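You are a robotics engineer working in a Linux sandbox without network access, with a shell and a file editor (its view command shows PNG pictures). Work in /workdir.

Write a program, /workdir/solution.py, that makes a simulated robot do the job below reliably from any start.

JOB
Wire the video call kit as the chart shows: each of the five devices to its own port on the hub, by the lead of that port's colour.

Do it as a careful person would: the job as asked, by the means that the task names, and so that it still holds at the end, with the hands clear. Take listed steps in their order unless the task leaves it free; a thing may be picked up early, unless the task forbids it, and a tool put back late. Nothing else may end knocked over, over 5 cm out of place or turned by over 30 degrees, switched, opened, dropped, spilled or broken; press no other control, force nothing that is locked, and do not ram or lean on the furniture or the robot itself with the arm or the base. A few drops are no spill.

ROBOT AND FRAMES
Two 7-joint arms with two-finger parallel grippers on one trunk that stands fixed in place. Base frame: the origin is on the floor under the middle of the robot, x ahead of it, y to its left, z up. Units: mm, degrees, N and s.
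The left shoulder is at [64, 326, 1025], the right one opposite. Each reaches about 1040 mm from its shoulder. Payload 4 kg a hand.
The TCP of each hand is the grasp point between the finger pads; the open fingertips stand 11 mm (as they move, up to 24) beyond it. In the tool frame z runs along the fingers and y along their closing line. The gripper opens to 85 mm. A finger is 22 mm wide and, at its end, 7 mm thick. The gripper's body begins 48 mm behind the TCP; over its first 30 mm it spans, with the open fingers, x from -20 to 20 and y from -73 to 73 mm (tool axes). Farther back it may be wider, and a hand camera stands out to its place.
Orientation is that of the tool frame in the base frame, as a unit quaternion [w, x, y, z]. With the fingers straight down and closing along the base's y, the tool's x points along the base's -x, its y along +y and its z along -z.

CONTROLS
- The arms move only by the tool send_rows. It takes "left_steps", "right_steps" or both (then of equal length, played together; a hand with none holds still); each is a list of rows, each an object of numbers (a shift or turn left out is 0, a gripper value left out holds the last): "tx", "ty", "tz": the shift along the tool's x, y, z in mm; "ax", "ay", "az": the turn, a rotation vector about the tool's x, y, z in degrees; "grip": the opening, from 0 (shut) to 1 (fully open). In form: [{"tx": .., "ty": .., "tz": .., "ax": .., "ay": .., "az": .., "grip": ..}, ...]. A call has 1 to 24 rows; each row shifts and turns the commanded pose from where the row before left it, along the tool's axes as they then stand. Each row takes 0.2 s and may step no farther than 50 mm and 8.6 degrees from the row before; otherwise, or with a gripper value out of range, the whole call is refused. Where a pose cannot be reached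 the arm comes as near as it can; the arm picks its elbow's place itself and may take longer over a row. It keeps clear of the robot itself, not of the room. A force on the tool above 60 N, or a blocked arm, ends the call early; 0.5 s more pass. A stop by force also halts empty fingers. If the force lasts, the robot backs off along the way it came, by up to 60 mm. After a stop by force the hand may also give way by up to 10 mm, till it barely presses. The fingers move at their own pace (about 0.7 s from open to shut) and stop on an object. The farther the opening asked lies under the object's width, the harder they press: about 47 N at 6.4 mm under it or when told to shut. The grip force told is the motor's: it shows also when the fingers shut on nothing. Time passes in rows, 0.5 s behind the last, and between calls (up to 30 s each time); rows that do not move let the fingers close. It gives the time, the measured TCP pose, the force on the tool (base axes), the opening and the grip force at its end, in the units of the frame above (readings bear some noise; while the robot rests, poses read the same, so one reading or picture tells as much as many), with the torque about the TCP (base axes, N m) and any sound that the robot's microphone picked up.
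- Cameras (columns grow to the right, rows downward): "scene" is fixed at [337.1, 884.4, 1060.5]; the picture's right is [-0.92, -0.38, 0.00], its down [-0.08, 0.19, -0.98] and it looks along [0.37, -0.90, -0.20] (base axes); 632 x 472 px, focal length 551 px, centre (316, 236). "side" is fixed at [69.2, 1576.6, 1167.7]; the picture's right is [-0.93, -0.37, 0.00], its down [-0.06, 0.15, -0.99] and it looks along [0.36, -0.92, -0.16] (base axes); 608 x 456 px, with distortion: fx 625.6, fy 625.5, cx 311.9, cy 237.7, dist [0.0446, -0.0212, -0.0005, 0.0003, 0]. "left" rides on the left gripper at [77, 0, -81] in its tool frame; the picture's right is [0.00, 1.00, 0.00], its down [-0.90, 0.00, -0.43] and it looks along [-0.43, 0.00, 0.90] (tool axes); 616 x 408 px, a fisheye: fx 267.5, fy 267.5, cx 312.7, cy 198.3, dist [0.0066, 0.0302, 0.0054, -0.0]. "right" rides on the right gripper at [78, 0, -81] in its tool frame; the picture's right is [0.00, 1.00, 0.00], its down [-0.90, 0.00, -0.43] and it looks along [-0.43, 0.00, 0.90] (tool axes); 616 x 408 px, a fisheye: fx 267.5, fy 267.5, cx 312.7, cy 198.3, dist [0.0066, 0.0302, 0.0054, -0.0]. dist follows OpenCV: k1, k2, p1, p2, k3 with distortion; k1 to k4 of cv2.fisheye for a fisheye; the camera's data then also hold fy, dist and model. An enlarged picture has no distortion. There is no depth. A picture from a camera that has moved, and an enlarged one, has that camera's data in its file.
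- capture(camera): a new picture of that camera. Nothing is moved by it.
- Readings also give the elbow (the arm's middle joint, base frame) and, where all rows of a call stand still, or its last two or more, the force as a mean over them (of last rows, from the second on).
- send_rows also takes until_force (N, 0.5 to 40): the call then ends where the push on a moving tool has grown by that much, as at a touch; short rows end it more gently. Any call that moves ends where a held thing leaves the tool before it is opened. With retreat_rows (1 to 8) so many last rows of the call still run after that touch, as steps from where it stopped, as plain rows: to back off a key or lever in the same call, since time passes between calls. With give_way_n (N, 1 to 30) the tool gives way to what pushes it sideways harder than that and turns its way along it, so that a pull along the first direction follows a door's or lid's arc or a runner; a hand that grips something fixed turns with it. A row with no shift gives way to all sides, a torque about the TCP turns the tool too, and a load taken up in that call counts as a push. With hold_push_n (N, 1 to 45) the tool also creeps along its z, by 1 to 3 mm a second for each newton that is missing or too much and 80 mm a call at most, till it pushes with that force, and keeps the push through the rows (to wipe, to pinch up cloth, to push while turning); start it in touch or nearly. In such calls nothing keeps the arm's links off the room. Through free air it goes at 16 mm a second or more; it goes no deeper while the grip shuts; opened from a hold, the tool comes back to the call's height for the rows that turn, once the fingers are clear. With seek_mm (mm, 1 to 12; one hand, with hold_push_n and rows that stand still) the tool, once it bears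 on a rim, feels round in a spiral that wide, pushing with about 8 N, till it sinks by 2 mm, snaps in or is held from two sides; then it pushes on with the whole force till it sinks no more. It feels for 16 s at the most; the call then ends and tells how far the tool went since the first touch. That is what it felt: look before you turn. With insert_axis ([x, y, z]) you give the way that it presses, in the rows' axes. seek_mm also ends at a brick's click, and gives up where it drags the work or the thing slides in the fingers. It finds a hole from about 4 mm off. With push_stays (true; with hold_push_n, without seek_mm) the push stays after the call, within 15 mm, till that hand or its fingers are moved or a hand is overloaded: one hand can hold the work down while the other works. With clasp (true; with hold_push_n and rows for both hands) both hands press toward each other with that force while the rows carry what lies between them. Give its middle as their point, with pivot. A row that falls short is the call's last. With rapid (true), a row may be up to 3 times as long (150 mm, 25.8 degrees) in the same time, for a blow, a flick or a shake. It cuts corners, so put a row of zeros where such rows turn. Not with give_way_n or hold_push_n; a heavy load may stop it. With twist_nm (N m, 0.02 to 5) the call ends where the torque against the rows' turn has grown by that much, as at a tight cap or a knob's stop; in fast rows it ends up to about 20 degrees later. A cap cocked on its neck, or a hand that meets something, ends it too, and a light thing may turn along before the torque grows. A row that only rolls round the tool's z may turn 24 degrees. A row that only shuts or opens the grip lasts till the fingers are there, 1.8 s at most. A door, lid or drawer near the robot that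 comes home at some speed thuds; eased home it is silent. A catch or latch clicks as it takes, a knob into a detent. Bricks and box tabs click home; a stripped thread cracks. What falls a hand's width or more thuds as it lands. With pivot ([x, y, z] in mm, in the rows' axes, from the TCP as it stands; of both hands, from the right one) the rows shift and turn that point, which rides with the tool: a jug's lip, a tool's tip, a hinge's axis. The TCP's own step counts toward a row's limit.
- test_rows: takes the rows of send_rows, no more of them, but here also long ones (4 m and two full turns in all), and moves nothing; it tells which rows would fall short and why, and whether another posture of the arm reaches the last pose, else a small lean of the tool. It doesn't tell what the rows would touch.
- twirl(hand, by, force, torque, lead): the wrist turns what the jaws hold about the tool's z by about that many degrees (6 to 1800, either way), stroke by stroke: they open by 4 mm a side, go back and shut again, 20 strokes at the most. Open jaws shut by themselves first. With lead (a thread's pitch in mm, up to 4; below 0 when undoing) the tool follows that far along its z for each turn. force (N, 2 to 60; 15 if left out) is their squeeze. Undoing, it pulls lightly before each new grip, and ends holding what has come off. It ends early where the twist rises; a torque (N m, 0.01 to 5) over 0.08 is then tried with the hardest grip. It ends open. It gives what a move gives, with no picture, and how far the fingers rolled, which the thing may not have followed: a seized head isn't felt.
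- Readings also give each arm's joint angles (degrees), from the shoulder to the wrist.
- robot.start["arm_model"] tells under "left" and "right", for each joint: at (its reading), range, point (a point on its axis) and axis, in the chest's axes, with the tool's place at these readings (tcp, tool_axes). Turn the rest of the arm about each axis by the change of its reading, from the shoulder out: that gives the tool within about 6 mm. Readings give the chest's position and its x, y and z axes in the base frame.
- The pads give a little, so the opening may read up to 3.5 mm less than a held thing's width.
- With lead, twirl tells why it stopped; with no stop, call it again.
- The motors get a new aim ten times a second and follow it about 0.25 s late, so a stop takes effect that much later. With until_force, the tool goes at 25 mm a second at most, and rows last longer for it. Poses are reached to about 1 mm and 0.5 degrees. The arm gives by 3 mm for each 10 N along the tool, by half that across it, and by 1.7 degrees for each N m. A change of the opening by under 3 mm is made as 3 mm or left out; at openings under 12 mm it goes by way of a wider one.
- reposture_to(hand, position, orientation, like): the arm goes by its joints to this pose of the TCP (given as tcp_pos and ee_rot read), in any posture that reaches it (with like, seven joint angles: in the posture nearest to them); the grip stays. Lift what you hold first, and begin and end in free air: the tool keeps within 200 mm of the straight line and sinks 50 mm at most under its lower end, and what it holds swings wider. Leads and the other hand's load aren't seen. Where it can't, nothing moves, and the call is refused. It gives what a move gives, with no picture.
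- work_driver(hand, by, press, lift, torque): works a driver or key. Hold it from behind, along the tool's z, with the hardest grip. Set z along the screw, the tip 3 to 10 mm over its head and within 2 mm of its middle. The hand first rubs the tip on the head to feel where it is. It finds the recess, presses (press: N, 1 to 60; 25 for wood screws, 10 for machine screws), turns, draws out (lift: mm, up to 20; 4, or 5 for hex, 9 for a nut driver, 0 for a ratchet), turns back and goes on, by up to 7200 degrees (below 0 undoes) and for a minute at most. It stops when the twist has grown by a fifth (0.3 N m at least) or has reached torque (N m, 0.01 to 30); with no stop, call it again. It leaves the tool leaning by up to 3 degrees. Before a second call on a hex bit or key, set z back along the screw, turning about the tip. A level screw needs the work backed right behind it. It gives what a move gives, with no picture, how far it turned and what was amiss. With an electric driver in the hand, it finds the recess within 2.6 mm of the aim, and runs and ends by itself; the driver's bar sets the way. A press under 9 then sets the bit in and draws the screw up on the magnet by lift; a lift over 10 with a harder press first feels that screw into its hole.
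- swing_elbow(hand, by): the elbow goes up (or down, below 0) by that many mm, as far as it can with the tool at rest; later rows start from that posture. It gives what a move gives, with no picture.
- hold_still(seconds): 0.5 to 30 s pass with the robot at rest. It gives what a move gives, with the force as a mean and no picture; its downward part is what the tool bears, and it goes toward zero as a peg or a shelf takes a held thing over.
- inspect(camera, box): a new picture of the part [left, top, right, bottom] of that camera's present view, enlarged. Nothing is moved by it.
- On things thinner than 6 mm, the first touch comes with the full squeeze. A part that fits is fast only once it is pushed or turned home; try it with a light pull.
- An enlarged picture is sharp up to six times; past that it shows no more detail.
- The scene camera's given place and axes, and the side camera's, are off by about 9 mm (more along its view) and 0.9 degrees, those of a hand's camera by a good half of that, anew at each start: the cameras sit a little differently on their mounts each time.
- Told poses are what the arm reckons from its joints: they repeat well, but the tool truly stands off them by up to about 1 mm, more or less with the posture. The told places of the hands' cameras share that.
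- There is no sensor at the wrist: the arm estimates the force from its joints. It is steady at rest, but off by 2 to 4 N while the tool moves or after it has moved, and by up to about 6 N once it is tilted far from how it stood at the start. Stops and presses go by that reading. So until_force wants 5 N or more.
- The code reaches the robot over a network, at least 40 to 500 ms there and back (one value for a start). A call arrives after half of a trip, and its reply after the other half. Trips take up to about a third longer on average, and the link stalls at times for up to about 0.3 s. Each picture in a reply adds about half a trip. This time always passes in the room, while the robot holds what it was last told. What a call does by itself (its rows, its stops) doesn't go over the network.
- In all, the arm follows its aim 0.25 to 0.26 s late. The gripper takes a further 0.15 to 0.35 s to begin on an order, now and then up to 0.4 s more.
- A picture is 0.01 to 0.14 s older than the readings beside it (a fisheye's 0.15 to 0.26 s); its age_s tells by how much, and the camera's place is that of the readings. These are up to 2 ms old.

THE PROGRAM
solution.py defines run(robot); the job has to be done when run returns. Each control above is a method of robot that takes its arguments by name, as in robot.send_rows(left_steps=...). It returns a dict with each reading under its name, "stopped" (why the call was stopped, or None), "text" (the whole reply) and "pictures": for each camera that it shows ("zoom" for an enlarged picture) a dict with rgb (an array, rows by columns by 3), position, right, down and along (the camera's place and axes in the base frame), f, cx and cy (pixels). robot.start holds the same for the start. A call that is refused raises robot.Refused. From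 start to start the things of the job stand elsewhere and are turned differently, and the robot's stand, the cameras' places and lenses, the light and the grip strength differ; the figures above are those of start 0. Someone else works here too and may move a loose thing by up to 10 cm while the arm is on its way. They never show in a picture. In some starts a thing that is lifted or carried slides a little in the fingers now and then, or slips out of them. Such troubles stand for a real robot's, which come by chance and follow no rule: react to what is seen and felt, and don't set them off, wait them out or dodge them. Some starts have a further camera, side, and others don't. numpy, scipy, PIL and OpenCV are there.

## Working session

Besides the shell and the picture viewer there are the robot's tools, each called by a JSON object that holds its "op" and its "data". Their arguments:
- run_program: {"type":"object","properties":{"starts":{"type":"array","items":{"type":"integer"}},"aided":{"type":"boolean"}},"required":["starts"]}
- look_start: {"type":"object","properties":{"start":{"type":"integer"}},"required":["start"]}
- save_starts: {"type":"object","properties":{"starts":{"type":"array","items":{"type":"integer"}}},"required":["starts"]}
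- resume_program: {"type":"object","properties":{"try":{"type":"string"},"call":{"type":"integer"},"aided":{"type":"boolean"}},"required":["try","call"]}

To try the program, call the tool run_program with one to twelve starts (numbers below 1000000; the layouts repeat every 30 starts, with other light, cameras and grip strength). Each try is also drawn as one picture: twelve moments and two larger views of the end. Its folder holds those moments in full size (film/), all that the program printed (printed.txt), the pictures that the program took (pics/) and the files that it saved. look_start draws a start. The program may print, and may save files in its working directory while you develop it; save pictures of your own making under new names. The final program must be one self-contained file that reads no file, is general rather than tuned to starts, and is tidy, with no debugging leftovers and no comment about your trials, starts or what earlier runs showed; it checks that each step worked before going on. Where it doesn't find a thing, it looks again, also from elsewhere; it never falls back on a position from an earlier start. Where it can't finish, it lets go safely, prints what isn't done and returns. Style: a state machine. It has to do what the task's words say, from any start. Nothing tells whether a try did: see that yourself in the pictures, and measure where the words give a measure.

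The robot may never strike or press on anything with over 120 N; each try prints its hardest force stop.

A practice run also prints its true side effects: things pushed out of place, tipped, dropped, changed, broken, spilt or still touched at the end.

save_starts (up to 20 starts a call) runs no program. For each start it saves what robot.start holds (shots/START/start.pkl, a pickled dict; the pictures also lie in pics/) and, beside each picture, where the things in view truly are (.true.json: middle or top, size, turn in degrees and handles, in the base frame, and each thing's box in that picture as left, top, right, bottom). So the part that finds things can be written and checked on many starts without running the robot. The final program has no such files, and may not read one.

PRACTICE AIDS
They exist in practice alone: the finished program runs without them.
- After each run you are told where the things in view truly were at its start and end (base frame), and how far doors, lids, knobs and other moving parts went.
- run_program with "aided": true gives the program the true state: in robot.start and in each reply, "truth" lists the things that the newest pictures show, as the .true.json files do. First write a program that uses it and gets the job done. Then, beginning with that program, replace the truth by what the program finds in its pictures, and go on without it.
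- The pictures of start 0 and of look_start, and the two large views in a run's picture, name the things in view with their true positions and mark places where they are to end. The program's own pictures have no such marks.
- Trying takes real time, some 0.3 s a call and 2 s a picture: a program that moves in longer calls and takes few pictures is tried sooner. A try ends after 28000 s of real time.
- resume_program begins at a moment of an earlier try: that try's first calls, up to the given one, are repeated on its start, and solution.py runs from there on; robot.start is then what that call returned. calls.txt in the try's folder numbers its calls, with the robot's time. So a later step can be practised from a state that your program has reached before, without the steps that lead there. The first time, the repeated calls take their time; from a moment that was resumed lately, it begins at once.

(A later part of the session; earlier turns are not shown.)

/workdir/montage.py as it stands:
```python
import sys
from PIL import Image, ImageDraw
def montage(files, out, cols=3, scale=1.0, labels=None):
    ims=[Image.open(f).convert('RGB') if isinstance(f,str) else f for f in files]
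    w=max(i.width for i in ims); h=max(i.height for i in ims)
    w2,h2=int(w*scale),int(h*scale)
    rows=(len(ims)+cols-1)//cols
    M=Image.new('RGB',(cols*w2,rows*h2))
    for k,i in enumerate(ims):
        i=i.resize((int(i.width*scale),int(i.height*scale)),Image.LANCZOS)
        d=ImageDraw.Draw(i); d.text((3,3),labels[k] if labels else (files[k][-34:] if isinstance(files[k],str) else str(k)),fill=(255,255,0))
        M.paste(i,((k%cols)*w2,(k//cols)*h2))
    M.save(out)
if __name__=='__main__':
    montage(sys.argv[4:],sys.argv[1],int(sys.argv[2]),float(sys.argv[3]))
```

{"op": "run_program", "data": {"starts": [555,556,557,558,559,560,562,563,564,565,566,567]}}

```text
start 555: the program ran to its end; ended at 1538 s after 615 calls; force stops 0; side effects: none; picture: runs/031_start555/film.png
truly, at the start (base frame, mm): blue lead middle [616.0, 347.0, 743.0]; blue plug middle [626.0, 487.0, 745.0], turned -23.0 degrees; blue plug middle [667.0, 470.0, 745.0], turned -23.0 degrees; yellow lead middle [492.0, -138.0, 742.0]; yellow plug middle [520.0, -35.0, 747.0], turned -27.0 degrees; yellow plug middle [559.0, -55.0, 747.0], turned -27.0 degrees; green lead middle [489.0, 111.0, 742.0]; green plug middle [519.0, 227.0, 747.0], turned -25.0 degrees; green plug middle [559.0, 209.0, 747.0], turned -25.0 degrees; red lead middle [656.0, 251.0, 743.0]; red plug middle [634.0, 374.0, 746.0], turned 0.0 degrees; red plug middle [678.0, 374.0, 746.0], turned 0.0 degrees; white lead middle [621.0, -50.0, 742.0]; white plug middle [618.0, 113.0, 746.0], turned -22.0 degrees; white plug middle [659.0, 97.0, 746.0], turned -22.0 degrees
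truly, at the end (base frame, mm): blue lead middle [581.0, 348.0, 759.0]; blue plug middle [690.0, 500.0, 782.0], turned -90.0 degrees; blue plug middle [689.0, 204.0, 782.0], turned -90.0 degrees; yellow lead middle [603.0, 306.0, 762.0]; yellow plug middle [691.0, 248.0, 782.0], turned -91.0 degrees; yellow plug middle [692.0, 368.0, 782.0], turned -90.0 degrees; green lead middle [624.0, 55.0, 770.0]; green plug middle [691.0, 159.0, 782.0], turned -89.0 degrees; green plug middle [691.0, -40.0, 782.0], turned -90.0 degrees; red lead middle [585.0, -43.0, 762.0]; red plug middle [692.0, 72.0, 782.0], turned -90.0 degrees; red plug middle [692.0, -158.0, 782.0], turned -90.0 degrees; white lead middle [628.0, -100.0, 758.0]; white plug middle [689.0, 116.0, 782.0], turned -90.0 degrees; white plug middle [689.0, -285.0, 782.0], turned -90.0 degrees

start 556: the program ran to its end; ended at 1850 s after 640 calls; force stops 0; side effects: none; picture: runs/031_start556/film.png
truly, at the start (base frame, mm): blue lead middle [632.0, 257.0, 742.0]; blue plug middle [623.0, 379.0, 745.0], turned -8.0 degrees; blue plug middle [667.0, 373.0, 745.0], turned -8.0 degrees; yellow lead middle [610.0, -243.0, 743.0]; yellow plug middle [585.0, -138.0, 747.0], turned 2.0 degrees; yellow plug middle [629.0, -137.0, 747.0], turned 2.0 degrees; green lead middle [601.0, 51.0, 743.0]; green plug middle [602.0, 160.0, 747.0], turned 6.0 degrees; green plug middle [646.0, 165.0, 747.0], turned 6.0 degrees; red lead middle [597.0, 371.0, 743.0]; red plug middle [601.0, 477.0, 746.0], turned 15.0 degrees; red plug middle [644.0, 488.0, 746.0], turned 15.0 degrees; white lead middle [668.0, -143.0, 743.0]; white plug middle [621.0, 2.0, 746.0], turned 22.0 degrees;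 white plug middle [662.0, 19.0, 746.0], turned 22.0 degrees
truly, at the end (base frame, mm): blue lead middle [586.0, 361.0, 762.0]; blue plug middle [689.0, 204.0, 782.0], turned -90.0 degrees; blue plug middle [690.0, 500.0, 782.0], turned 90.0 degrees; yellow lead middle [596.0, 324.0, 771.0]; yellow plug middle [691.0, 248.0, 782.0], turned -91.0 degrees; yellow plug middle [692.0, 368.0, 782.0], turned 90.0 degrees; green lead middle [671.0, 83.0, 789.0]; green plug middle [691.0, -40.0, 782.0], turned -90.0 degrees; green plug middle [691.0, 160.0, 782.0], turned -90.0 degrees; red lead middle [591.0, -29.0, 758.0]; red plug middle [691.0, 71.0, 782.0], turned -89.0 degrees; red plug middle [691.0, -158.0, 782.0], turned -90.0 degrees; white lead middle [603.0, -86.0, 760.0]; white plug middle [689.0, -285.0, 782.0], turned -91.0 degrees; white plug middle [689.0, 115.0, 782.0], turned -89.0 degrees

start 557: the program ran to its end; ended at 1648 s after 775 calls; force stops 0; side effects: none; picture: runs/031_start557/film.png
truly, at the start (base frame, mm): blue lead middle [647.0, 206.0, 742.0]; blue plug middle [621.0, 311.0, 745.0], turned 29.0 degrees; blue plug middle [660.0, 332.0, 745.0], turned 29.0 degrees; yellow lead middle [545.0, -211.0, 746.0]; yellow plug middle [514.0, -109.0, 747.0], turned 5.0 degrees; yellow plug middle [557.0, -104.0, 747.0], turned 3.0 degrees; green lead middle [580.0, -2.0, 743.0]; green plug middle [586.0, 106.0, 747.0], turned 4.0 degrees; green plug middle [630.0, 109.0, 747.0], turned 4.0 degrees; red lead middle [576.0, 302.0, 743.0]; red plug middle [549.0, 424.0, 746.0], turned 2.0 degrees; red plug middle [593.0, 426.0, 746.0], turned 2.0 degrees; white lead middle [578.0, -156.0, 742.0]; white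 plug middle [638.0, -8.0, 746.0], turned -30.0 degrees; white plug middle [676.0, -30.0, 746.0], turned -27.0 degrees
truly, at the end (base frame, mm): blue lead middle [642.0, 310.0, 757.0]; blue plug middle [688.0, 155.0, 781.0], turned -95.0 degrees; blue plug middle [690.0, 450.0, 782.0], turned -90.0 degrees; yellow lead middle [648.0, 262.0, 764.0]; yellow plug middle [691.0, 198.0, 782.0], turned 90.0 degrees; yellow plug middle [691.0, 318.0, 782.0], turned -89.0 degrees; green lead middle [589.0, 20.0, 762.0]; green plug middle [691.0, 109.0, 782.0], turned -89.0 degrees; green plug middle [691.0, -90.0, 782.0], turned -91.0 degrees; red lead middle [585.0, -94.0, 764.0]; red plug middle [692.0, 22.0, 782.0], turned -90.0 degrees; red plug middle [692.0, -208.0, 782.0], turned -90.0 degrees; white lead middle [596.0, -133.0, 761.0]; white plug middle [689.0, -335.0, 782.0], turned -91.0 degrees; white plug middle [689.0, 65.0, 782.0], turned -89.0 degrees

start 558: the program ran to its end; ended at 1731 s after 867 calls; force stops 0; side effects: none; picture: runs/031_start558/film.png
truly, at the start (base frame, mm): blue lead middle [669.0, 239.0, 742.0]; blue plug middle [624.0, 363.0, 745.0], turned 21.0 degrees; blue plug middle [665.0, 379.0, 745.0], turned 21.0 degrees; yellow lead middle [576.0, -205.0, 743.0]; yellow plug middle [547.0, -102.0, 747.0], turned 3.0 degrees; yellow plug middle [591.0, -99.0, 747.0], turned 3.0 degrees; green lead middle [488.0, 53.0, 742.0]; green plug middle [535.0, 164.0, 747.0], turned -33.0 degrees; green plug middle [571.0, 140.0, 747.0], turned -33.0 degrees; red lead middle [602.0, 392.0, 743.0]; red plug middle [615.0, 504.0, 746.0], turned 4.0 degrees; red plug middle [659.0, 506.0, 746.0], turned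 4.0 degrees; white lead middle [650.0, -118.0, 742.0]; white plug middle [638.0, 36.0, 746.0], turned 7.0 degrees; white plug middle [681.0, 42.0, 746.0], turned 7.0 degrees
truly, at the end (base frame, mm): blue lead middle [605.0, 323.0, 765.0]; blue plug middle [689.0, 449.0, 782.0], turned -89.0 degrees; blue plug middle [689.0, 154.0, 782.0], turned 89.0 degrees; yellow lead middle [593.0, 255.0, 760.0]; yellow plug middle [691.0, 317.0, 781.0], turned -90.0 degrees; yellow plug middle [691.0, 198.0, 782.0], turned -90.0 degrees; green lead middle [586.0, 11.0, 760.0]; green plug middle [691.0, 109.0, 782.0], turned -90.0 degrees; green plug middle [691.0, -90.0, 782.0], turned -91.0 degrees; red lead middle [635.0, -125.0, 782.0]; red plug middle [692.0, 22.0, 782.0], turned 90.0 degrees; red plug middle [692.0, -208.0, 782.0], turned 92.0 degrees; white lead middle [580.0, -134.0, 758.0]; white plug middle [689.0, -334.0, 781.0], turned -92.0 degrees; white plug middle [689.0, 66.0, 782.0], turned 90.0 degrees

start 559: the program ran to its end; ended at 1974 s after 682 calls; force stops 0; side effects: none; picture: runs/031_start559/film.png
truly, at the start (base frame, mm): blue lead middle [608.0, 394.0, 742.0]; blue plug middle [615.0, 532.0, 745.0], turned -12.0 degrees; blue plug middle [658.0, 522.0, 745.0], turned -12.0 degrees; yellow lead middle [589.0, -159.0, 743.0]; yellow plug middle [540.0, -64.0, 747.0], turned 15.0 degrees; yellow plug middle [583.0, -52.0, 747.0], turned 15.0 degrees; green lead middle [596.0, 70.0, 743.0]; green plug middle [550.0, 163.0, 747.0], turned 40.0 degrees; green plug middle [584.0, 191.0, 747.0], turned 40.0 degrees; red lead middle [492.0, 354.0, 741.0]; red plug middle [527.0, 474.0, 746.0], turned -27.0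 degrees; red plug middle [566.0, 455.0, 746.0], turned -27.0 degrees; white lead middle [636.0, -4.0, 742.0]; white plug middle [644.0, 159.0, 746.0], turned -28.0 degrees; white plug middle [683.0, 138.0, 746.0], turned -28.0 degrees
truly, at the end (base frame, mm): blue lead middle [605.0, 401.0, 766.0]; blue plug middle [689.0, 550.0, 782.0], turned -90.0 degrees; blue plug middle [689.0, 254.0, 782.0], turned -91.0 degrees; yellow lead middle [592.0, 354.0, 760.0]; yellow plug middle [691.0, 418.0, 782.0], turned -89.0 degrees; yellow plug middle [691.0, 298.0, 782.0], turned -90.0 degrees; green lead middle [590.0, 123.0, 761.0]; green plug middle [691.0, 210.0, 782.0], turned -89.0 degrees; green plug middle [691.0, 10.0, 782.0], turned -90.0 degrees; red lead middle [585.0, 7.0, 761.0]; red plug middle [692.0, 122.0, 782.0], turned -90.0 degrees; red plug middle [692.0, -108.0, 782.0], turned -90.0 degrees; white lead middle [606.0, -55.0, 766.0]; white plug middle [688.0, -234.0, 781.0], turned -91.0 degrees; white plug middle [689.0, 166.0, 782.0], turned -90.0 degrees

start 560: the program ran to its end; ended at 1512 s after 661 calls; force stops 0; side effects: none; picture: runs/031_start560/film.png
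truly, at the start (base frame, mm): blue lead middle [572.0, 140.0, 742.0]; blue plug middle [610.0, 272.0, 745.0], turned -25.0 degrees; blue plug middle [650.0, 253.0, 745.0], turned -25.0 degrees; yellow lead middle [560.0, -279.0, 743.0]; yellow plug middle [539.0, -174.0, 747.0], turned -3.0 degrees; yellow plug middle [584.0, -175.0, 747.0], turned 1.0 degrees; green lead middle [600.0, -62.0, 743.0]; green plug middle [565.0, 37.0, 747.0], turned 30.0 degrees; green plug middle [600.0, 62.0, 747.0], turned 29.0 degrees; red lead middle [588.0, 267.0, 743.0]; red plug middle [539.0, 377.0, 746.0], turned 19.0 degrees; red plug middle [580.0, 391.0, 746.0], turned 19.0 degrees; white lead middle [593.0, -265.0, 743.0]; white plug middle [637.0, -114.0, 746.0], turned -27.0 degrees; white plug middle [679.0, -128.0, 746.0], turned -25.0 degrees
truly, at the end (base frame, mm): blue lead middle [582.0, 255.0, 760.0]; blue plug middle [689.0, 104.0, 782.0], turned -91.0 degrees; blue plug middle [690.0, 400.0, 782.0], turned 90.0 degrees; yellow lead middle [592.0, 196.0, 771.0]; yellow plug middle [691.0, 267.0, 782.0], turned -89.0 degrees; yellow plug middle [691.0, 147.0, 782.0], turned -89.0 degrees; green lead middle [597.0, -53.0, 761.0]; green plug middle [691.0, 59.0, 782.0], turned -89.0 degrees; green plug middle [691.0, -140.0, 782.0], turned -90.0 degrees; red lead middle [604.0, -142.0, 774.0]; red plug middle [692.0, -28.0, 782.0], turned 90.0 degrees; red plug middle [692.0, -258.0, 782.0], turned -90.0 degrees; white lead middle [589.0, -164.0, 757.0]; white plug middle [689.0, -385.0, 782.0], turned 90.0 degrees; white plug middle [689.0, 16.0, 782.0], turned -90.0 degrees

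start 562: the program ran to its end; ended at 1792 s after 661 calls; force stops 0; side effects: none; picture: runs/031_start562/film.png
truly, at the start (base frame, mm): blue lead middle [663.0, 320.0, 742.0]; blue plug middle [626.0, 452.0, 746.0], turned 6.0 degrees; blue plug middle [670.0, 457.0, 745.0], turned 6.0 degrees; yellow lead middle [546.0, -228.0, 743.0]; yellow plug middle [545.0, -121.0, 747.0], turned -11.0 degrees; yellow plug middle [588.0, -130.0, 747.0], turned -11.0 degrees; green lead middle [571.0, 107.0, 743.0]; green plug middle [520.0, 215.0, 747.0], turned 14.0 degrees; green plug middle [563.0, 226.0, 747.0], turned 14.0 degrees; red lead middle [593.0, 473.0, 742.0]; red plug middle [632.0, 525.0, 746.0], turned 28.0 degrees; red plug middle [670.0, 546.0, 746.0], turned 28.0 degrees; white lead middle [671.0, -118.0, 742.0]; white plug middle [629.0, 24.0, 746.0], turned 27.0 degrees; white plug middle [668.0, 44.0, 746.0], turned 27.0 degrees
truly, at the end (base frame, mm): blue lead middle [600.0, 351.0, 765.0]; blue plug middle [689.0, 204.0, 782.0], turned -91.0 degrees; blue plug middle [690.0, 500.0, 782.0], turned -90.0 degrees; yellow lead middle [603.0, 311.0, 763.0]; yellow plug middle [691.0, 248.0, 782.0], turned -91.0 degrees; yellow plug middle [692.0, 367.0, 782.0], turned -89.0 degrees; green lead middle [632.0, 49.0, 771.0]; green plug middle [691.0, 159.0, 782.0], turned -89.0 degrees; green plug middle [691.0, -40.0, 782.0], turned -90.0 degrees; red lead middle [605.0, -9.0, 765.0]; red plug middle [692.0, 72.0, 782.0], turned -90.0 degrees; red plug middle [692.0, -158.0, 782.0], turned -90.0 degrees; white lead middle [574.0, -78.0, 770.0]; white plug middle [689.0, 116.0, 782.0], turned -89.0 degrees;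 white plug middle [689.0, -285.0, 782.0], turned 90.0 degrees

start 563: the program ran to its end; ended at 3060 s after 1141 calls; force stops 0; side effects: none; picture: runs/031_start563/film.png
truly, at the start (base frame, mm): blue lead middle [600.0, 421.0, 742.0]; blue plug middle [648.0, 551.0, 745.0], turned -36.0 degrees; blue plug middle [684.0, 526.0, 746.0], turned -36.0 degrees; yellow lead middle [546.0, -144.0, 743.0]; yellow plug middle [509.0, -44.0, 747.0], turned 8.0 degrees; yellow plug middle [552.0, -38.0, 747.0], turned 8.0 degrees; green lead middle [646.0, 87.0, 743.0]; green plug middle [584.0, 189.0, 747.0], turned 21.0 degrees; green plug middle [625.0, 205.0, 747.0], turned 21.0 degrees; red lead middle [508.0, 364.0, 742.0]; red plug middle [546.0, 484.0, 746.0], turned -28.0 degrees; red plug middle [585.0, 463.0, 746.0], turned -28.0 degrees; white lead middle [676.0, -38.0, 743.0]; white plug middle [639.0, 104.0, 746.0], turned 28.0 degrees; white plug middle [678.0, 125.0, 746.0], turned 28.0 degrees
truly, at the end (base frame, mm): blue lead middle [602.0, 402.0, 763.0]; blue plug middle [689.0, 254.0, 782.0], turned -91.0 degrees; blue plug middle [689.0, 550.0, 782.0], turned -90.0 degrees; yellow lead middle [604.0, 359.0, 762.0]; yellow plug middle [691.0, 298.0, 782.0], turned -90.0 degrees; yellow plug middle [691.0, 418.0, 782.0], turned -89.0 degrees; green lead middle [660.0, 92.0, 771.0]; green plug middle [691.0, 210.0, 782.0], turned 90.0 degrees; green plug middle [691.0, 10.0, 782.0], turned 91.0 degrees; red lead middle [588.0, 14.0, 785.0]; red plug middle [691.0, 122.0, 782.0], turned -90.0 degrees; red plug middle [692.0, -108.0, 782.0], turned -90.0 degrees; white lead middle [518.0, 84.0, 688.0]; white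 plug middle [688.0, 164.0, 782.0], turned -85.0 degrees; white plug middle [474.0, 62.0, 453.0], turned 138.0 degrees
Not done: 1 of the white lead's plugs are not in their ports.

start 564: the program ran to its end; ended at 1299 s after 583 calls; force stops 0; side effects: none; picture: runs/031_start564/film.png
truly, at the start (base frame, mm): blue lead middle [641.0, 277.0, 742.0]; blue plug middle [631.0, 414.0, 745.0], turned -5.0 degrees; blue plug middle [675.0, 410.0, 745.0], turned -5.0 degrees; yellow lead middle [554.0, -232.0, 743.0]; yellow plug middle [515.0, -132.0, 747.0], turned 9.0 degrees; yellow plug middle [559.0, -125.0, 747.0], turned 9.0 degrees; green lead middle [572.0, 41.0, 743.0]; green plug middle [530.0, 148.0, 747.0], turned 19.0 degrees; green plug middle [572.0, 163.0, 747.0], turned 19.0 degrees; red lead middle [593.0, 357.0, 743.0]; red plug middle [569.0, 474.0, 746.0], turned 11.0 degrees; red plug middle [612.0, 483.0, 746.0], turned 11.0 degrees; white lead middle [619.0, -123.0, 742.0]; white plug middle [610.0, 37.0, 746.0], turned -5.0 degrees; white plug middle [654.0, 33.0, 746.0], turned -5.0 degrees
truly, at the end (base frame, mm): blue lead middle [600.0, 301.0, 764.0]; blue plug middle [689.0, 154.0, 782.0], turned -92.0 degrees; blue plug middle [689.0, 450.0, 782.0], turned -90.0 degrees; yellow lead middle [592.0, 257.0, 761.0]; yellow plug middle [692.0, 317.0, 782.0], turned -90.0 degrees; yellow plug middle [691.0, 198.0, 782.0], turned -90.0 degrees; green lead middle [627.0, 2.0, 769.0]; green plug middle [691.0, 109.0, 782.0], turned -89.0 degrees; green plug middle [691.0, -90.0, 782.0], turned -90.0 degrees; red lead middle [603.0, -93.0, 764.0]; red plug middle [692.0, -208.0, 782.0], turned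 -90.0 degrees; red plug middle [692.0, 21.0, 782.0], turned -89.0 degrees; white lead middle [604.0, -135.0, 756.0]; white plug middle [689.0, -335.0, 782.0], turned -91.0 degrees; white plug middle [689.0, 66.0, 781.0], turned -89.0 degrees

start 565: the program ran to its end; ended at 1354 s after 674 calls; force stops 0; side effects: none; picture: runs/031_start565/film.png
truly, at the start (base frame, mm): blue lead middle [635.0, 78.0, 742.0]; blue plug middle [607.0, 195.0, 745.0], turned 3.0 degrees; blue plug middle [651.0, 197.0, 745.0], turned 3.0 degrees; yellow lead middle [566.0, -315.0, 743.0]; yellow plug middle [526.0, -215.0, 747.0], turned 10.0 degrees; yellow plug middle [570.0, -208.0, 747.0], turned 10.0 degrees; green lead middle [564.0, -110.0, 743.0]; green plug middle [549.0, 2.0, 747.0], turned 1.0 degrees; green plug middle [593.0, 2.0, 747.0], turned 1.0 degrees; red lead middle [612.0, 237.0, 743.0]; red plug middle [636.0, 317.0, 746.0], turned 22.0 degrees; red plug middle [676.0, 333.0, 746.0], turned 22.0 degrees; white lead middle [638.0, -183.0, 742.0]; white plug middle [645.0, -21.0, 746.0], turned -19.0 degrees; white plug middle [686.0, -35.0, 746.0], turned -18.0 degrees
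truly, at the end (base frame, mm): blue lead middle [586.0, 202.0, 756.0]; blue plug middle [689.0, 349.0, 782.0], turned -88.0 degrees; blue plug middle [689.0, 54.0, 782.0], turned -90.0 degrees; yellow lead middle [603.0, 158.0, 764.0]; yellow plug middle [691.0, 98.0, 782.0], turned -91.0 degrees; yellow plug middle [691.0, 218.0, 782.0], turned -90.0 degrees; green lead middle [587.0, -91.0, 759.0]; green plug middle [690.0, 9.0, 782.0], turned -89.0 degrees; green plug middle [691.0, -190.0, 782.0], turned -91.0 degrees; red lead middle [589.0, -177.0, 762.0]; red plug middle [691.0, -79.0, 782.0], turned -89.0 degrees; red plug middle [692.0, -308.0, 782.0], turned -90.0 degrees; white lead middle [576.0, -237.0, 755.0]; white plug middle [689.0, -34.0, 782.0], turned -89.0 degrees; white plug middle [689.0, -435.0, 782.0], turned -91.0 degrees

start 566: the program ran to its end; ended at 1504 s after 548 calls; force stops 0; side effects: none; picture: runs/031_start566/film.png
truly, at the start (base frame, mm): blue lead middle [624.0, 218.0, 742.0]; blue plug middle [640.0, 356.0, 745.0], turned -23.0 degrees; blue plug middle [681.0, 340.0, 745.0], turned -23.0 degrees; yellow lead middle [543.0, -225.0, 743.0]; yellow plug middle [545.0, -118.0, 747.0], turned -13.0 degrees; yellow plug middle [588.0, -127.0, 747.0], turned -13.0 degrees; green lead middle [474.0, 93.0, 739.0]; green plug middle [525.0, 201.0, 747.0], turned -36.0 degrees; green plug middle [560.0, 175.0, 747.0], turned -36.0 degrees; red lead middle [492.0, 237.0, 741.0]; red plug middle [541.0, 352.0, 746.0], turned -34.0 degrees; red plug middle [578.0, 328.0, 746.0], turned -34.0 degrees; white lead middle [635.0, -87.0, 742.0]; white plug middle [607.0, 70.0, 746.0], turned 2.0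 degrees; white plug middle [651.0, 72.0, 746.0], turned 2.0 degrees
truly, at the end (base frame, mm): blue lead middle [603.0, 355.0, 760.0]; blue plug middle [689.0, 205.0, 781.0], turned -94.0 degrees; blue plug middle [689.0, 500.0, 781.0], turned -90.0 degrees; yellow lead middle [592.0, 308.0, 761.0]; yellow plug middle [691.0, 368.0, 782.0], turned -90.0 degrees; yellow plug middle [691.0, 248.0, 782.0], turned -90.0 degrees; green lead middle [627.0, 48.0, 774.0]; green plug middle [691.0, 159.0, 782.0], turned -89.0 degrees; green plug middle [691.0, -40.0, 782.0], turned -90.0 degrees; red lead middle [631.0, -46.0, 772.0]; red plug middle [691.0, 71.0, 782.0], turned -89.0 degrees; red plug middle [692.0, -158.0, 782.0], turned 90.0 degrees; white lead middle [610.0, -84.0, 756.0]; white plug middle [689.0, -285.0, 782.0], turned -90.0 degrees; white plug middle [689.0, 115.0, 782.0], turned -90.0 degrees

start 567: the program ran to its end; ended at 1571 s after 602 calls; force stops 0; side effects: none; picture: runs/031_start567/film.png
truly, at the start (base frame, mm): blue lead middle [580.0, 314.0, 742.0]; blue plug middle [643.0, 435.0, 746.0], turned -37.0 degrees; blue plug middle [679.0, 409.0, 745.0], turned -37.0 degrees; yellow lead middle [567.0, -134.0, 743.0]; yellow plug middle [516.0, -40.0, 747.0], turned 16.0 degrees; yellow plug middle [558.0, -28.0, 747.0], turned 16.0 degrees; green lead middle [567.0, 90.0, 743.0]; green plug middle [592.0, 205.0, 747.0], turned -18.0 degrees; green plug middle [634.0, 191.0, 747.0], turned -18.0 degrees; red lead middle [663.0, 523.0, 744.0]; red plug middle [646.0, 638.0, 746.0], turned 2.0 degrees; red plug middle [690.0, 640.0, 746.0], turned 2.0 degrees; white lead middle [623.0, -50.0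, 742.0]; white plug middle [615.0, 112.0, 746.0], turned -21.0 degrees; white plug middle [656.0, 96.0, 746.0], turned -21.0 degrees
truly, at the end (base frame, mm): blue lead middle [604.0, 402.0, 760.0]; blue plug middle [689.0, 254.0, 782.0], turned -92.0 degrees; blue plug middle [690.0, 549.0, 782.0], turned -89.0 degrees; yellow lead middle [603.0, 358.0, 764.0]; yellow plug middle [692.0, 298.0, 782.0], turned -90.0 degrees; yellow plug middle [692.0, 417.0, 782.0], turned -89.0 degrees; green lead middle [593.0, 94.0, 762.0]; green plug middle [691.0, 209.0, 782.0], turned -89.0 degrees; green plug middle [691.0, 9.0, 782.0], turned -89.0 degrees; red lead middle [587.0, 16.0, 763.0]; red plug middle [692.0, 122.0, 782.0], turned -90.0 degrees; red plug middle [692.0, -108.0, 782.0], turned -90.0 degrees; white lead middle [617.0, -16.0, 765.0]; white plug middle [688.0, 165.0, 782.0], turned -89.0 degrees; white plug middle [689.0, -235.0, 782.0], turned -90.0 degrees
```

```bash
cd /workdir; ./py mv.py $(cd runs; ls -d 031*)
```

```text
##### 031_start555 147w 291w 446g 583g 751r 1086r 1235b 1389b 
  1527 pull l yellow cord [508 -79] [579 114] [0 1] 46] cord742.2 w3.2 | 
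  1636 l yellow [631 -63] -> 247 c(z7 p1 side) | 
  1645 l yellow [585 101] -> 247 [600 357] w14.5 lay | 1754y 1976y 
##### 031_start556 151w 454w 642g 907g 1082r 1432r 1562b 1767b 
  1919 move r yellow [627 -141] [595 -60] [560 140] 90 0] g23.2 BARRED38.1 | 
  1931 move r yellow [584 -142] [595 -60] [560 140] 90 0] g23.3 w16.0 | 2099y 2260y 
##### 031_start557 117g 234g 355w 654w 
  829 l yellow [531 -99] -> 318 [560 133] SHORT | 886b 
  1152 l yellow [531 -98] -> 318 [580 158] SHORT | 
  1210 move l blue on side [595 488] [580 515] 90 -52] c(z11 p-0 side) w11.0 SHORT | 1315b 
  1443 l yellow [531 -100] -> 318 [580 158] SHORT | 
  1500 pull r yellow cord [525 -153] [580 40] [0 1] 55] cord742.3 w3.0 | 
  1614 move r yellow [514 -104] [595 -60] [560 140] 90 0] c(z9 p-0 side) | 
  1627 move r yellow on side [515 -106] [595 -60] [560 140] 90 -52] c(z8 p-1 side) w14.1 | 1780r 2039r 2128y 2284y 
##### 031_start558 115y 300y 412w 679w 
  815 l green [534 162] -> 110 c(z2 p2) | 866g 986g 
  1100 l red [616 502] -> 22 [620 -188] c(z1 p2) BARREDNone | 1114b 
  1371 replug l blue [690 451] -> 450 [560 140] w16.6 POP e2/10@20 SEAT | 1619b 
  1722 l red [616 502] -> 22 [620 -188] c(z1 p2) BARREDNone | 
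  1730 pull l red cord [630 413] [621 389] [0 1] 90] cord742.4 w3.0 | 
  1838 l red [606 393] -> 22 [620 -188] w11.8 e2/12@35 e8/12@42 e8/12@42 e0/0@18 e8/12@45 e8/12@46 lay | 2454r 2563r 
##### 031_start559 165y 433y 588g 
  751 pull l green cord [593 183] [580 14] [0 -1] 62] cord742.3 w3.1 | 900g 1048w 1373r 1663r 1770b 1954b 
  2071 replug r white [690 -235] -> -236 [580 24] w21.1 POP e3/8@12 SEAT | 
  2282 pull r white cord [530 -137] [620 -11] [-0 1] 211] cord742.3 w3.1 | 2384w 
##### 031_start560 151b 436b 570y 908y 1094g 
  1281 replug r green [691 -140] -> -140 [560 -80] w16.0 POP THUD e5/14@13 SEAT | 
  1529 pull r green cord [625 -93] [580 15] [-0 1] 42] cord746.6 w2.8 | 1615g 1715w 2050w 2145r 2350r 
##### 031_start562 151g 278g 445y 693y 842r 
  1180 r red [580 -25] -> -158 c(z7 p10) BARREDNone | 
  1199 l blue [626 452] -> 204 [580 514] SHORT w17.2 e1/10@14 SEAT | 1504b 
  1626 r red [580 -25] -> -158 c(z8 p10) BARREDNone | 
  1639 pull l red cord [553 134] [600 -60] [-0 -1] 162] SHORT cord742.6 w3.2 | 1748r 
  1879 pull r white cord [642 -189] [600 -135] [0 1] 214] cord742.6 w2.0 | 2002w 2219w 
##### 031_start563 149g 304g 472y 739y 906r 1211r 1357b 1590b 
  1701 pull r white cord [575 -18] [600 -161] [-0 1] 177] cord742.3 w2.4 STOPPED lay | 
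  1880 pull r white cord [575 -196] [600 -186] [-0 1] 180] cord756.6 w2.4 STOPPED lay | 
  2012 pull r white cord [604 -237] [620 -186] [-0 1] 211] cord742.3 w2.7 STOPPED lay | 
  2148 pull r white cord [579 -262] [600 -186] [-0 1] 100] cord742.3 w2.7 | 
  2235 pull r white cord [597 -280] [600 -186] [-0 1] 100] cord742.3 w2.7 | 
  2324 pull r white cord [617 -155] [600 -186] [-0 1] 100] cord769.8 w2.7 STOPPED lay | 
  2434 pull r white cord [611 -129] [600 -186] [-0 1] 96] cord773.9 w2.0 | 2528w 
  2673 pull r white cord [648 -49] [620 -236] [0 -1] 117] cord742.3 w2.4 | 
  2792 clear l green [691 11] [580 210] 0 0] w16.0 POP | 
  2894 pull r white cord [575 -59] [620 -236] [0 -1] 116] cord747.6 w2.7 | 
  3005 clear l red [688 -108] [580 222] 0 0] w12.1 POP | 
  3123 r white [639 -30] -> -236 g35.2 w22.4 lay | 
  3224 move r white on side [585 -166] [580 -236] 60 -52] c(z11 p0 side) w12.1 THUD | 3346r 
  3465 l green [610 120] -> 10 g13.2 c(z12 p19 side) | 
  3476 replug l green [690 211] -> 210 [600 -25] w16.0 POP e4/14@19 SEAT | 3721g 
##### 031_start564 123y 324y 466w 756w 937g 1057g 1212r 1547r 1669b 1856b 
##### 031_start565 137b 258b 390y 
  614 l yellow [656 126] -> 218 g34.1 c(z9 p-7) BARRED30.7 | 
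  630 r white [644 -19] -> -34 [580 -444] w22.1 lay | 
  742 l yellow [655 125] -> 218 g30.8 c(z9 p-7) BARRED40.4 | 759w 1056w 1180g 1308g 
  1426 l yellow [656 126] -> 218 g30.8 c(z10 p-7) BARRED38.1 | 1438r 1677r 
  1793 l yellow [657 125] -> 218 g30.8 c(z9 p-6) BARRED30.7 | 
  1803 replug l yellow [690 99] -> 98 [600 208] w16.0 POP e8/13@8 SEAT | 1980y 
##### 031_start566 155w 438w 600r 780r 951g 1099g 1291b 1553b 1662y 1860y 
##### 031_start567 144g 268g 417b 677b 838y 
  1085 pull l yellow cord [545 374] [580 240] [-0 -1] 51] cord747.6 w2.0 | 1202y 1354w 1536w 1654r 1924r 
```

View /workdir/runs/031_start563/film.png

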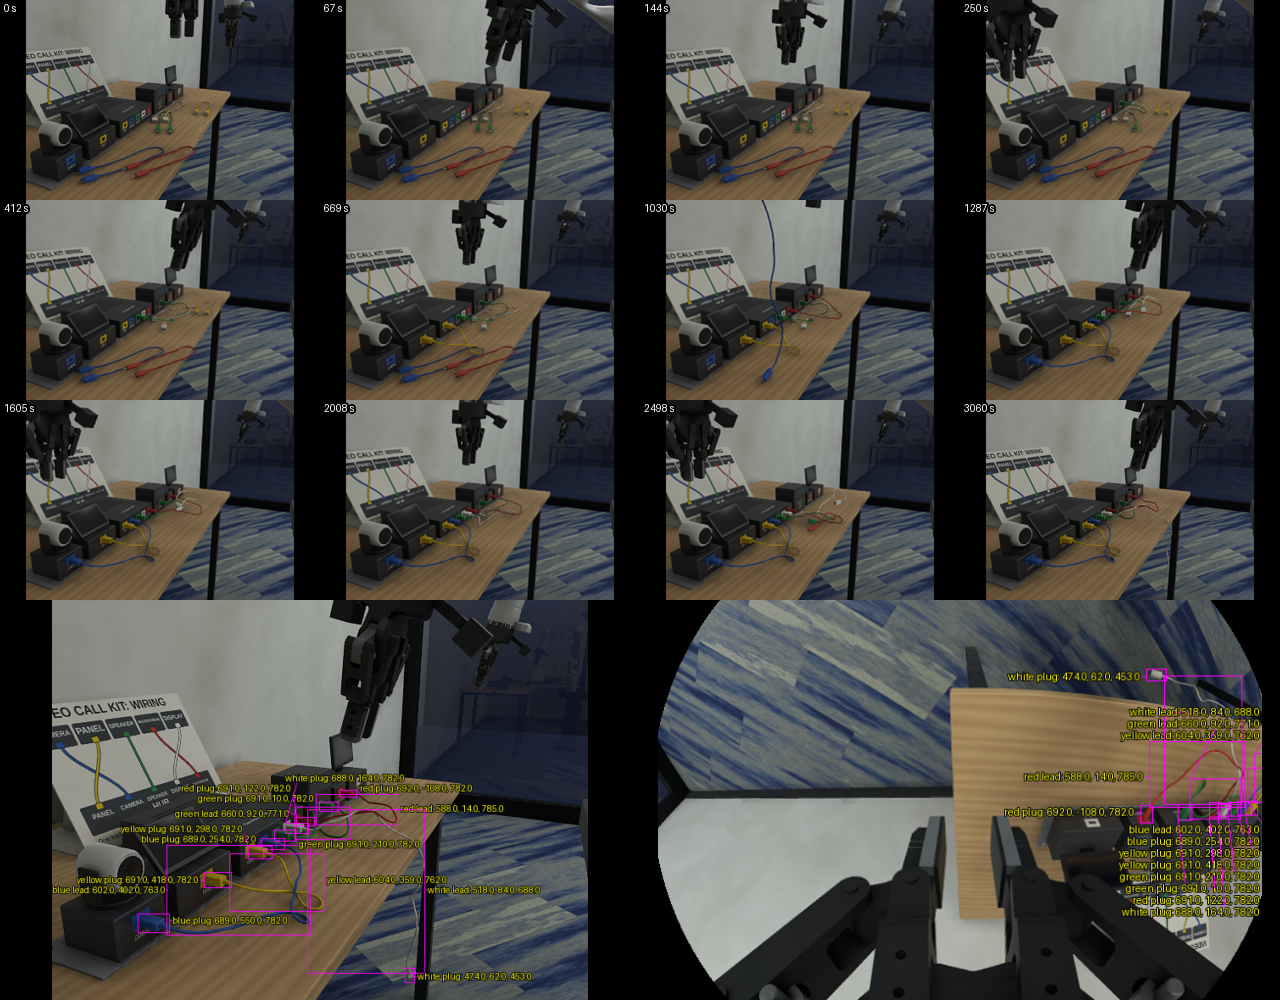

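```bash
cd /workdir; grep -v "  \. \|pic \|==" runs/031_start563/log.txt | awk '$1>=3220' | cut -c1-200 | grep -v "PRESS\|gauge\|held\|wide" | head -70; cat pl.py; cat scene.py | head -40
```

```text
 3223 plug red round [581.9 187.1 748.5] yaw 63 pitch -8 score 0.99
 3223 plug green on side [603.8 128.6 753.8] yaw 53 pitch 19 score 0.73
 3223 plug white on side [ 585.2 -166.1  751.7] yaw 61 pitch 3 score 0.89
 3224 plan move r white on side [ 585. -166.] -> None [array([ 580., -236.]), 60, -52] grip 0.7 cost -3.7
 3224 plan pull r white cord [ 642. -117.] -> None [array([ 600., -236.]), array([ 0., -1.]), 76] grip 3.5 cost 20.3
 3224 plan pull r white cord [ 645. -101.] -> None [array([ 600., -236.]), array([ 0., -1.]), 89] grip 3.5 cost 21.7
 3224 plan pull r white cord [642. -68.] -> None [array([ 620., -236.]), array([ 0., -1.]), 114] grip 3.5 cost 24.4
 3238 close on side [ 585.6 -168.1  751.4] yaw 60.4 pitch 0.1 roll 0.5 [[0.45, 0.23], [1.0, 1.0]]
 3239 grip 24 [-2.  -0.  15.2] tilt 8 lean -0 cost 0.7
 3245 touch True short -0.2
 3249 width 12.1
 3345 plug red round [579.5 181.9 748.7] yaw 64 pitch -10 score 0.99
 3345 plug green flat [609.5 117.8 753.5] yaw 31 pitch 21 score 0.54
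 3346 plan wire r red round [580. 182.] -> -108 [] grip 0.1 cost 71.2
 3346 plan wire l red round [580. 182.] -> -108 [] grip 0.1 cost 76.1
 3346 plan wire l green flat [610. 118.] -> 10 [] grip 19.7 cost 89.7
 3346 plan wire r green flat [610. 118.] -> 10 [] grip 19.7 cost 91.7
 3361 close round [579.7 180.7 752.5] yaw 64.0 pitch -11.7 roll -5.3 [[1.0, 1.0]]
 3361 grip 24 [-1.9 -0.  15.7] tilt 15 lean 5 cost 0.1
 3363 touch False short -0.1
 3365 width 11.6
 3427 ENTER red 0 depth 1.9 off [0.  0.1] [-0.2  3.  -2.4]
 3442 SEAT red ([0.72, -0.06, 0.02], 'score 1.00')
 3465 plug green flat [610.2 119.7 750.9] yaw 35 pitch 11 score 0.54
 3465 plan wire l green flat [610. 120.] -> 10 [] grip 13.2 cost 85.5
 3465 plan wire r green flat [610. 120.] -> 10 [] grip 13.2 cost 88.0
 3476 close on side [611.4 116.1 752.2] yaw 29.8 pitch 18.7 roll -0.4 [[0.87, 0.45], [1.0, 0.82]]
 3476 plan replug l green flat [690. 211.] -> 210 [array([600., -25.])] grip 0.3 cost 107.7
 3476 plan move l green on side [611. 116.] -> None [array([600., -36.]), 30, -52] grip 11.9 cost 109.4
 3476 plan move r green on side [611. 116.] -> None [array([600., -36.]), 30, -52] grip 11.9 cost 109.4
 3476 plan replug r green flat [690. 211.] -> 210 [array([600., -25.])] grip 12.9 cost 126.2
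 3484 touch False short 0.3
 3485 width 16.0
 3679 ENTER green 0 depth 3.9 off [ 0.1 -0.7] [-5.1  0.   0.5]
 3690 SEAT green ([-0.64, -0.23, -0.05], 'score 1.00')
 3720 plug green flat [566.6  76.3 747.2] yaw -28 pitch -1 score 0.73
 3721 plan wire l green flat [567.  76.] -> 10 [] grip 2.1 cost 75.3
 3721 plan wire r green flat [567.  76.] -> 10 [] grip 2.1 cost 75.8
 3729 close flat [566.4  77.1 747.3] yaw -27.6 pitch -1.1 roll -0.2 [[0.73, 1.0], [0.72, 0.69]]
 3729 grip 28 [-8.8  0.  25.5] tilt 25 lean -0 cost 16.6
 3733 touch True short -1.1
 3735 width 16.0
 3780 ENTER green 0 depth 3.2 off [0.2 0. ] [-5.3 -0.4  0. ]
 3794 SEAT green ([-0.1, -0.44, 0.02], 'score 1.00')
# pl.py n RUN:t1,t2 : offline plans
from devlib import *
from collections import Counter
import time
S=lib()
for a in sys.argv[2:]:
    run,ts=a.split(':'); ts=[int(t) for t in ts.split(',')]
    times=[t for t,_,_ in replay(S,run)]
    want={max([t for t in times if t<=T] or times[:1]) for T in ts}
    for t,sc,arms in replay(S,run):
        if t not in want: continue
        sc=sc(); t0=time.time(); pl=S.Planner(sc,arms); P=pl.plans(Counter())
        print('##',run,t,'%.1fs'%(time.time()-t0),{k[0]:round(v) for k,v in pl.hindrances().items()})
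        seen=set(); n=0
        for p in P:
            if (p.kind,p.plug.colour) in seen: continue
            seen.add((p.kind,p.plug.colour)); print('  ',showplan(p).replace('np.float64','').replace('.,',',').replace('.]',']')); n+=1
            if n>=int(sys.argv[1]): break
# scene.py RUN t1,t2 : top-down mosaic of the survey before each time
from devlib import *
S=lib()
ims=[];lab=[]
for a in sys.argv[1:]:
    run,ts=a.split(':'); ts=[int(t) for t in ts.split(',')]
    prev=None; R=[]
    for t,sc,arms in replay(S,run): R.append((t,sc))
    for T in ts:
        t,sc=[r for r in R if r[0]<=T][-1]; sc=sc()
        xs=np.arange(760,420,-1.); ys=np.arange(720,-520,-1.)
        P=S.grid(xs,ys,[744]).reshape(len(xs),len(ys),3)
        best=np.full(P.shape[:2],1e9); im=np.zeros(P.shape,np.uint8)
        for v in sc.views:
            d=np.linalg.norm(P-v.position,axis=2)+1e9*~v.sees(P,2)
            m=d<best; im[m]=v.sample(v.rgb,P)[m]; best=np.minimum(best,d)
        im=Image.fromarray(im); dr=ImageDraw.Draw(im)
        for y in range(-500,701,100): dr.text((720-y,328),str(y),fill='cyan')
        for p in sc.plugs:
            u,v=720-p.position[1],760-p.position[0]; dr.ellipse([u-3,v-3,u+3,v+3],outline='magenta')
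        ims.append(im); lab.append('%s %d'%(run,t))
montage(ims,'/workdir/tmp/m.png',1,1,lab)
```

```bash
cd /workdir; ./py scene.py 031_start563:149,906,1701,2528 && cp tmp/m.png tmp/m1.png; ./py scene.py 031_start563:2673,3224,3346,3950 && cp tmp/m.png tmp/m2.png; cat devlib.py | head -80; grep "plan \|plug " runs/031_start563/log.txt | awk '$1<160' | cut -c1-170
```

```text
import pickle, numpy as np, cv2, importlib, sys, subprocess, os
from PIL import Image, ImageDraw
from montage import montage
np.set_printoptions(precision=1,suppress=True,linewidth=220)
def load(run):
    out=[]
    with open(f'/workdir/runs/{run}/data.pkl','rb') as f:
        while True:
            try: out.append(pickle.load(f))
            except EOFError: break
    import glob
    files=sorted(glob.glob(f'/workdir/runs/{run}/pics/*zoom*.png'),key=lambda f:int(os.path.basename(f).split('_')[0]))
    for d,f in zip([d for k,d in out if k=='pic'],files):
        d['file']=f
        if 'rgb' not in d['pic']: d['pic']=Lazy(d['pic'],f)
    return out
class Lazy(dict):
    def __init__(s,d,f): super().__init__(d); s.f=f
    def __missing__(s,k):
        if k!='rgb': raise KeyError(k)
        return np.array(Image.open(s.f).convert('RGB'))
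    def get(s,k,d=None): return s[k] if k=='rgb' else super().get(k,d)
def lib():
    import glob,types
    t=''.join(open(p).read() for p in sorted(glob.glob('/workdir/src/p*.py')))
    t+='\ndef log(*a): pass\ndef log_arm(*a): pass\ndef keep(*a): pass\ndef dump(*a): pass\ndef tag(*a): pass\n'
    open('/workdir/tmp/offl.py','w').write(t); sys.path.insert(0,'/workdir/tmp'); import offl; return offl
def pics(D,tag=None): return [d for k,d in D if k=='pic' and (tag is None or d['tag'].startswith(tag))]
def draw(S,view,plugs,half=None,size=300):
    im=Image.fromarray(view.rgb); 
    if half:
        c=view.project(plugs[0].position); sc=view.focal/((plugs[0].position-view.position)@view.axes[:,2]); r=half*sc
        box=(c[0]-r,c[1]-r,c[0]+r,c[1]+r); im=im.transform((size,size),Image.EXTENT,box,Image.BILINEAR); f=lambda p:(p-c+r)*size/2/r
    else: f=lambda p:p
    dr=ImageDraw.Draw(im)
    for p in plugs:
        for q in f(view.project(p.at(p.outline(view)[0]))): dr.point(q.tolist(),fill='cyan' if p.colour in('red','yellow') else 'magenta')
        q=f(view.project(p.tip)); dr.ellipse([q[0]-2,q[1]-2,q[0]+2,q[1]+2],outline='cyan')
    return im
def painted(S,d,bare=None):
    v=S.View(d['pic']).corrected(d['error'])
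    b=S.table_colour(v,S.grid(np.arange(490,690,7),np.arange(-500,700,7),[740]))
    return S.paint(v,b if b is not None else bare)
def pictimes(run):
    out={}
    for l in open(f'/workdir/runs/{run}/log.txt'):
        w=l.split()
        if len(w)>2 and w[1]=='pic': out[int(w[2])]=int(w[0])
    return out
def pics_at(run,times,D=None):
    D=D or load(run); T=pictimes(run); P=[d for d in pics(D) if 'file' in d]
    return [min(P,key=lambda d:abs(T[d['n']]-t)) for t in times]
def walk(S,run):
    """yield (kind, data, last picture, painted view maker, time)"""
    D=load(run); T=pictimes(run); bare={}; last=None
    for k,d in D:
        if k=='pic':
            last=d
            if d['tag']=='SURVEY' and d['hand'] not in bare:
                v=S.View(d['pic']).corrected(d['error']); b=S.table_colour(v,S.grid(np.arange(490,690,7),np.arange(-500,700,7),[740]))
                if b is not None: bare[d['hand']]=b
        yield k,d,last,(lambda p=last: S.paint(S.View(p['pic']).corrected(p['error']),bare[p['hand']])),(T[last['n']] if last else 0)
def replay(S,run):
    """yield (time, Scene, arms) for each survey of a run"""
    st=pickle.load(open('/workdir/shots/0/start.pkl','rb')); arms=[S.Arm(None,n,st) for n in ('left','right')]
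    kit=object.__new__(S.Kit); V=[]
    for k,d,last,view,t in walk(S,run):
        if k=='kit':
            kit.ports=[S.Port(c,p) for c,p in d['ports']]; kit.axes=d['axes']; kit.inward=kit.axes[:,0]; kit.table=kit.ports[0].place[2]-41.8
        if k=='pic' and d['tag']=='SURVEY': V.append(view)
        if k=='scene':
            for p,w in zip(kit.ports,d["wired"]): p.wired=w; p.plug=kit.seat(p) if w else None
            P=[S.Plug(S.SHAPES[c] if isinstance(c,str) else S.Shape(*c),p,a,s) for c,p,a,s in d['plugs']]
            yield t,(lambda V=V,P=P: S.Scene(kit,[v() for v in V],P)),arms
            V=[]
def showplan(p): return ' '.join(map(str,(p.kind,p.arm.name[0],p.plug.colour,p.plug.shape.kind,p.plug.position[:2].round(),'->',p.port and round(p.port.place[1]),route_args(p.route),'grip %.1f cost %.1f'%(p.grip.cost,p.cost)))).replace('array','')

from functools import partial
def route_args(r):
    out = []
  146 plug red round [545.3 482.9 745.6] yaw 62 pitch 3 score 0.98
  146 plug red round [583.8 462.1 745.6] yaw 62 pitch 1 score 0.92
  146 plug green flat [585.  187.6 751.1] yaw 111 pitch 7 score 0.89
  146 plug green flat [625.8 204.  749.6] yaw 112 pitch 5 score 0.87
  146 plug blue flat [648.8 552.8 744.7] yaw 54 pitch 0 score 0.98
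  146 plug blue flat [684.8 527.1 745.3] yaw 54 pitch 3 score 0.98
  146 plug yellow flat [552.3 -39.4 746.6] yaw 99 pitch 6 score 0.71
  146 plug yellow flat [509.1 -46.5 743.7] yaw 98 pitch 2 score 0.53
  146 plug white flat [677.4 126.  746.6] yaw 119 pitch 2 score 0.85
  146 plug white flat [638.7 105.1 746.1] yaw 119 pitch 3 score 0.78
  149 plan wire l green flat [626. 204.] -> 10 [] grip 0.7 cost 8.2
  149 plan wire r green flat [626. 204.] -> 10 [] grip 4.2 cost 11.4
  149 plan wire l yellow flat [509. -47.] -> 418 [array([600., 283.])] grip 1.8 cost 13.8
  149 plan wire l green flat [585. 188.] -> 210 [array([580.,  50.])] grip 0.1 cost 13.9
```

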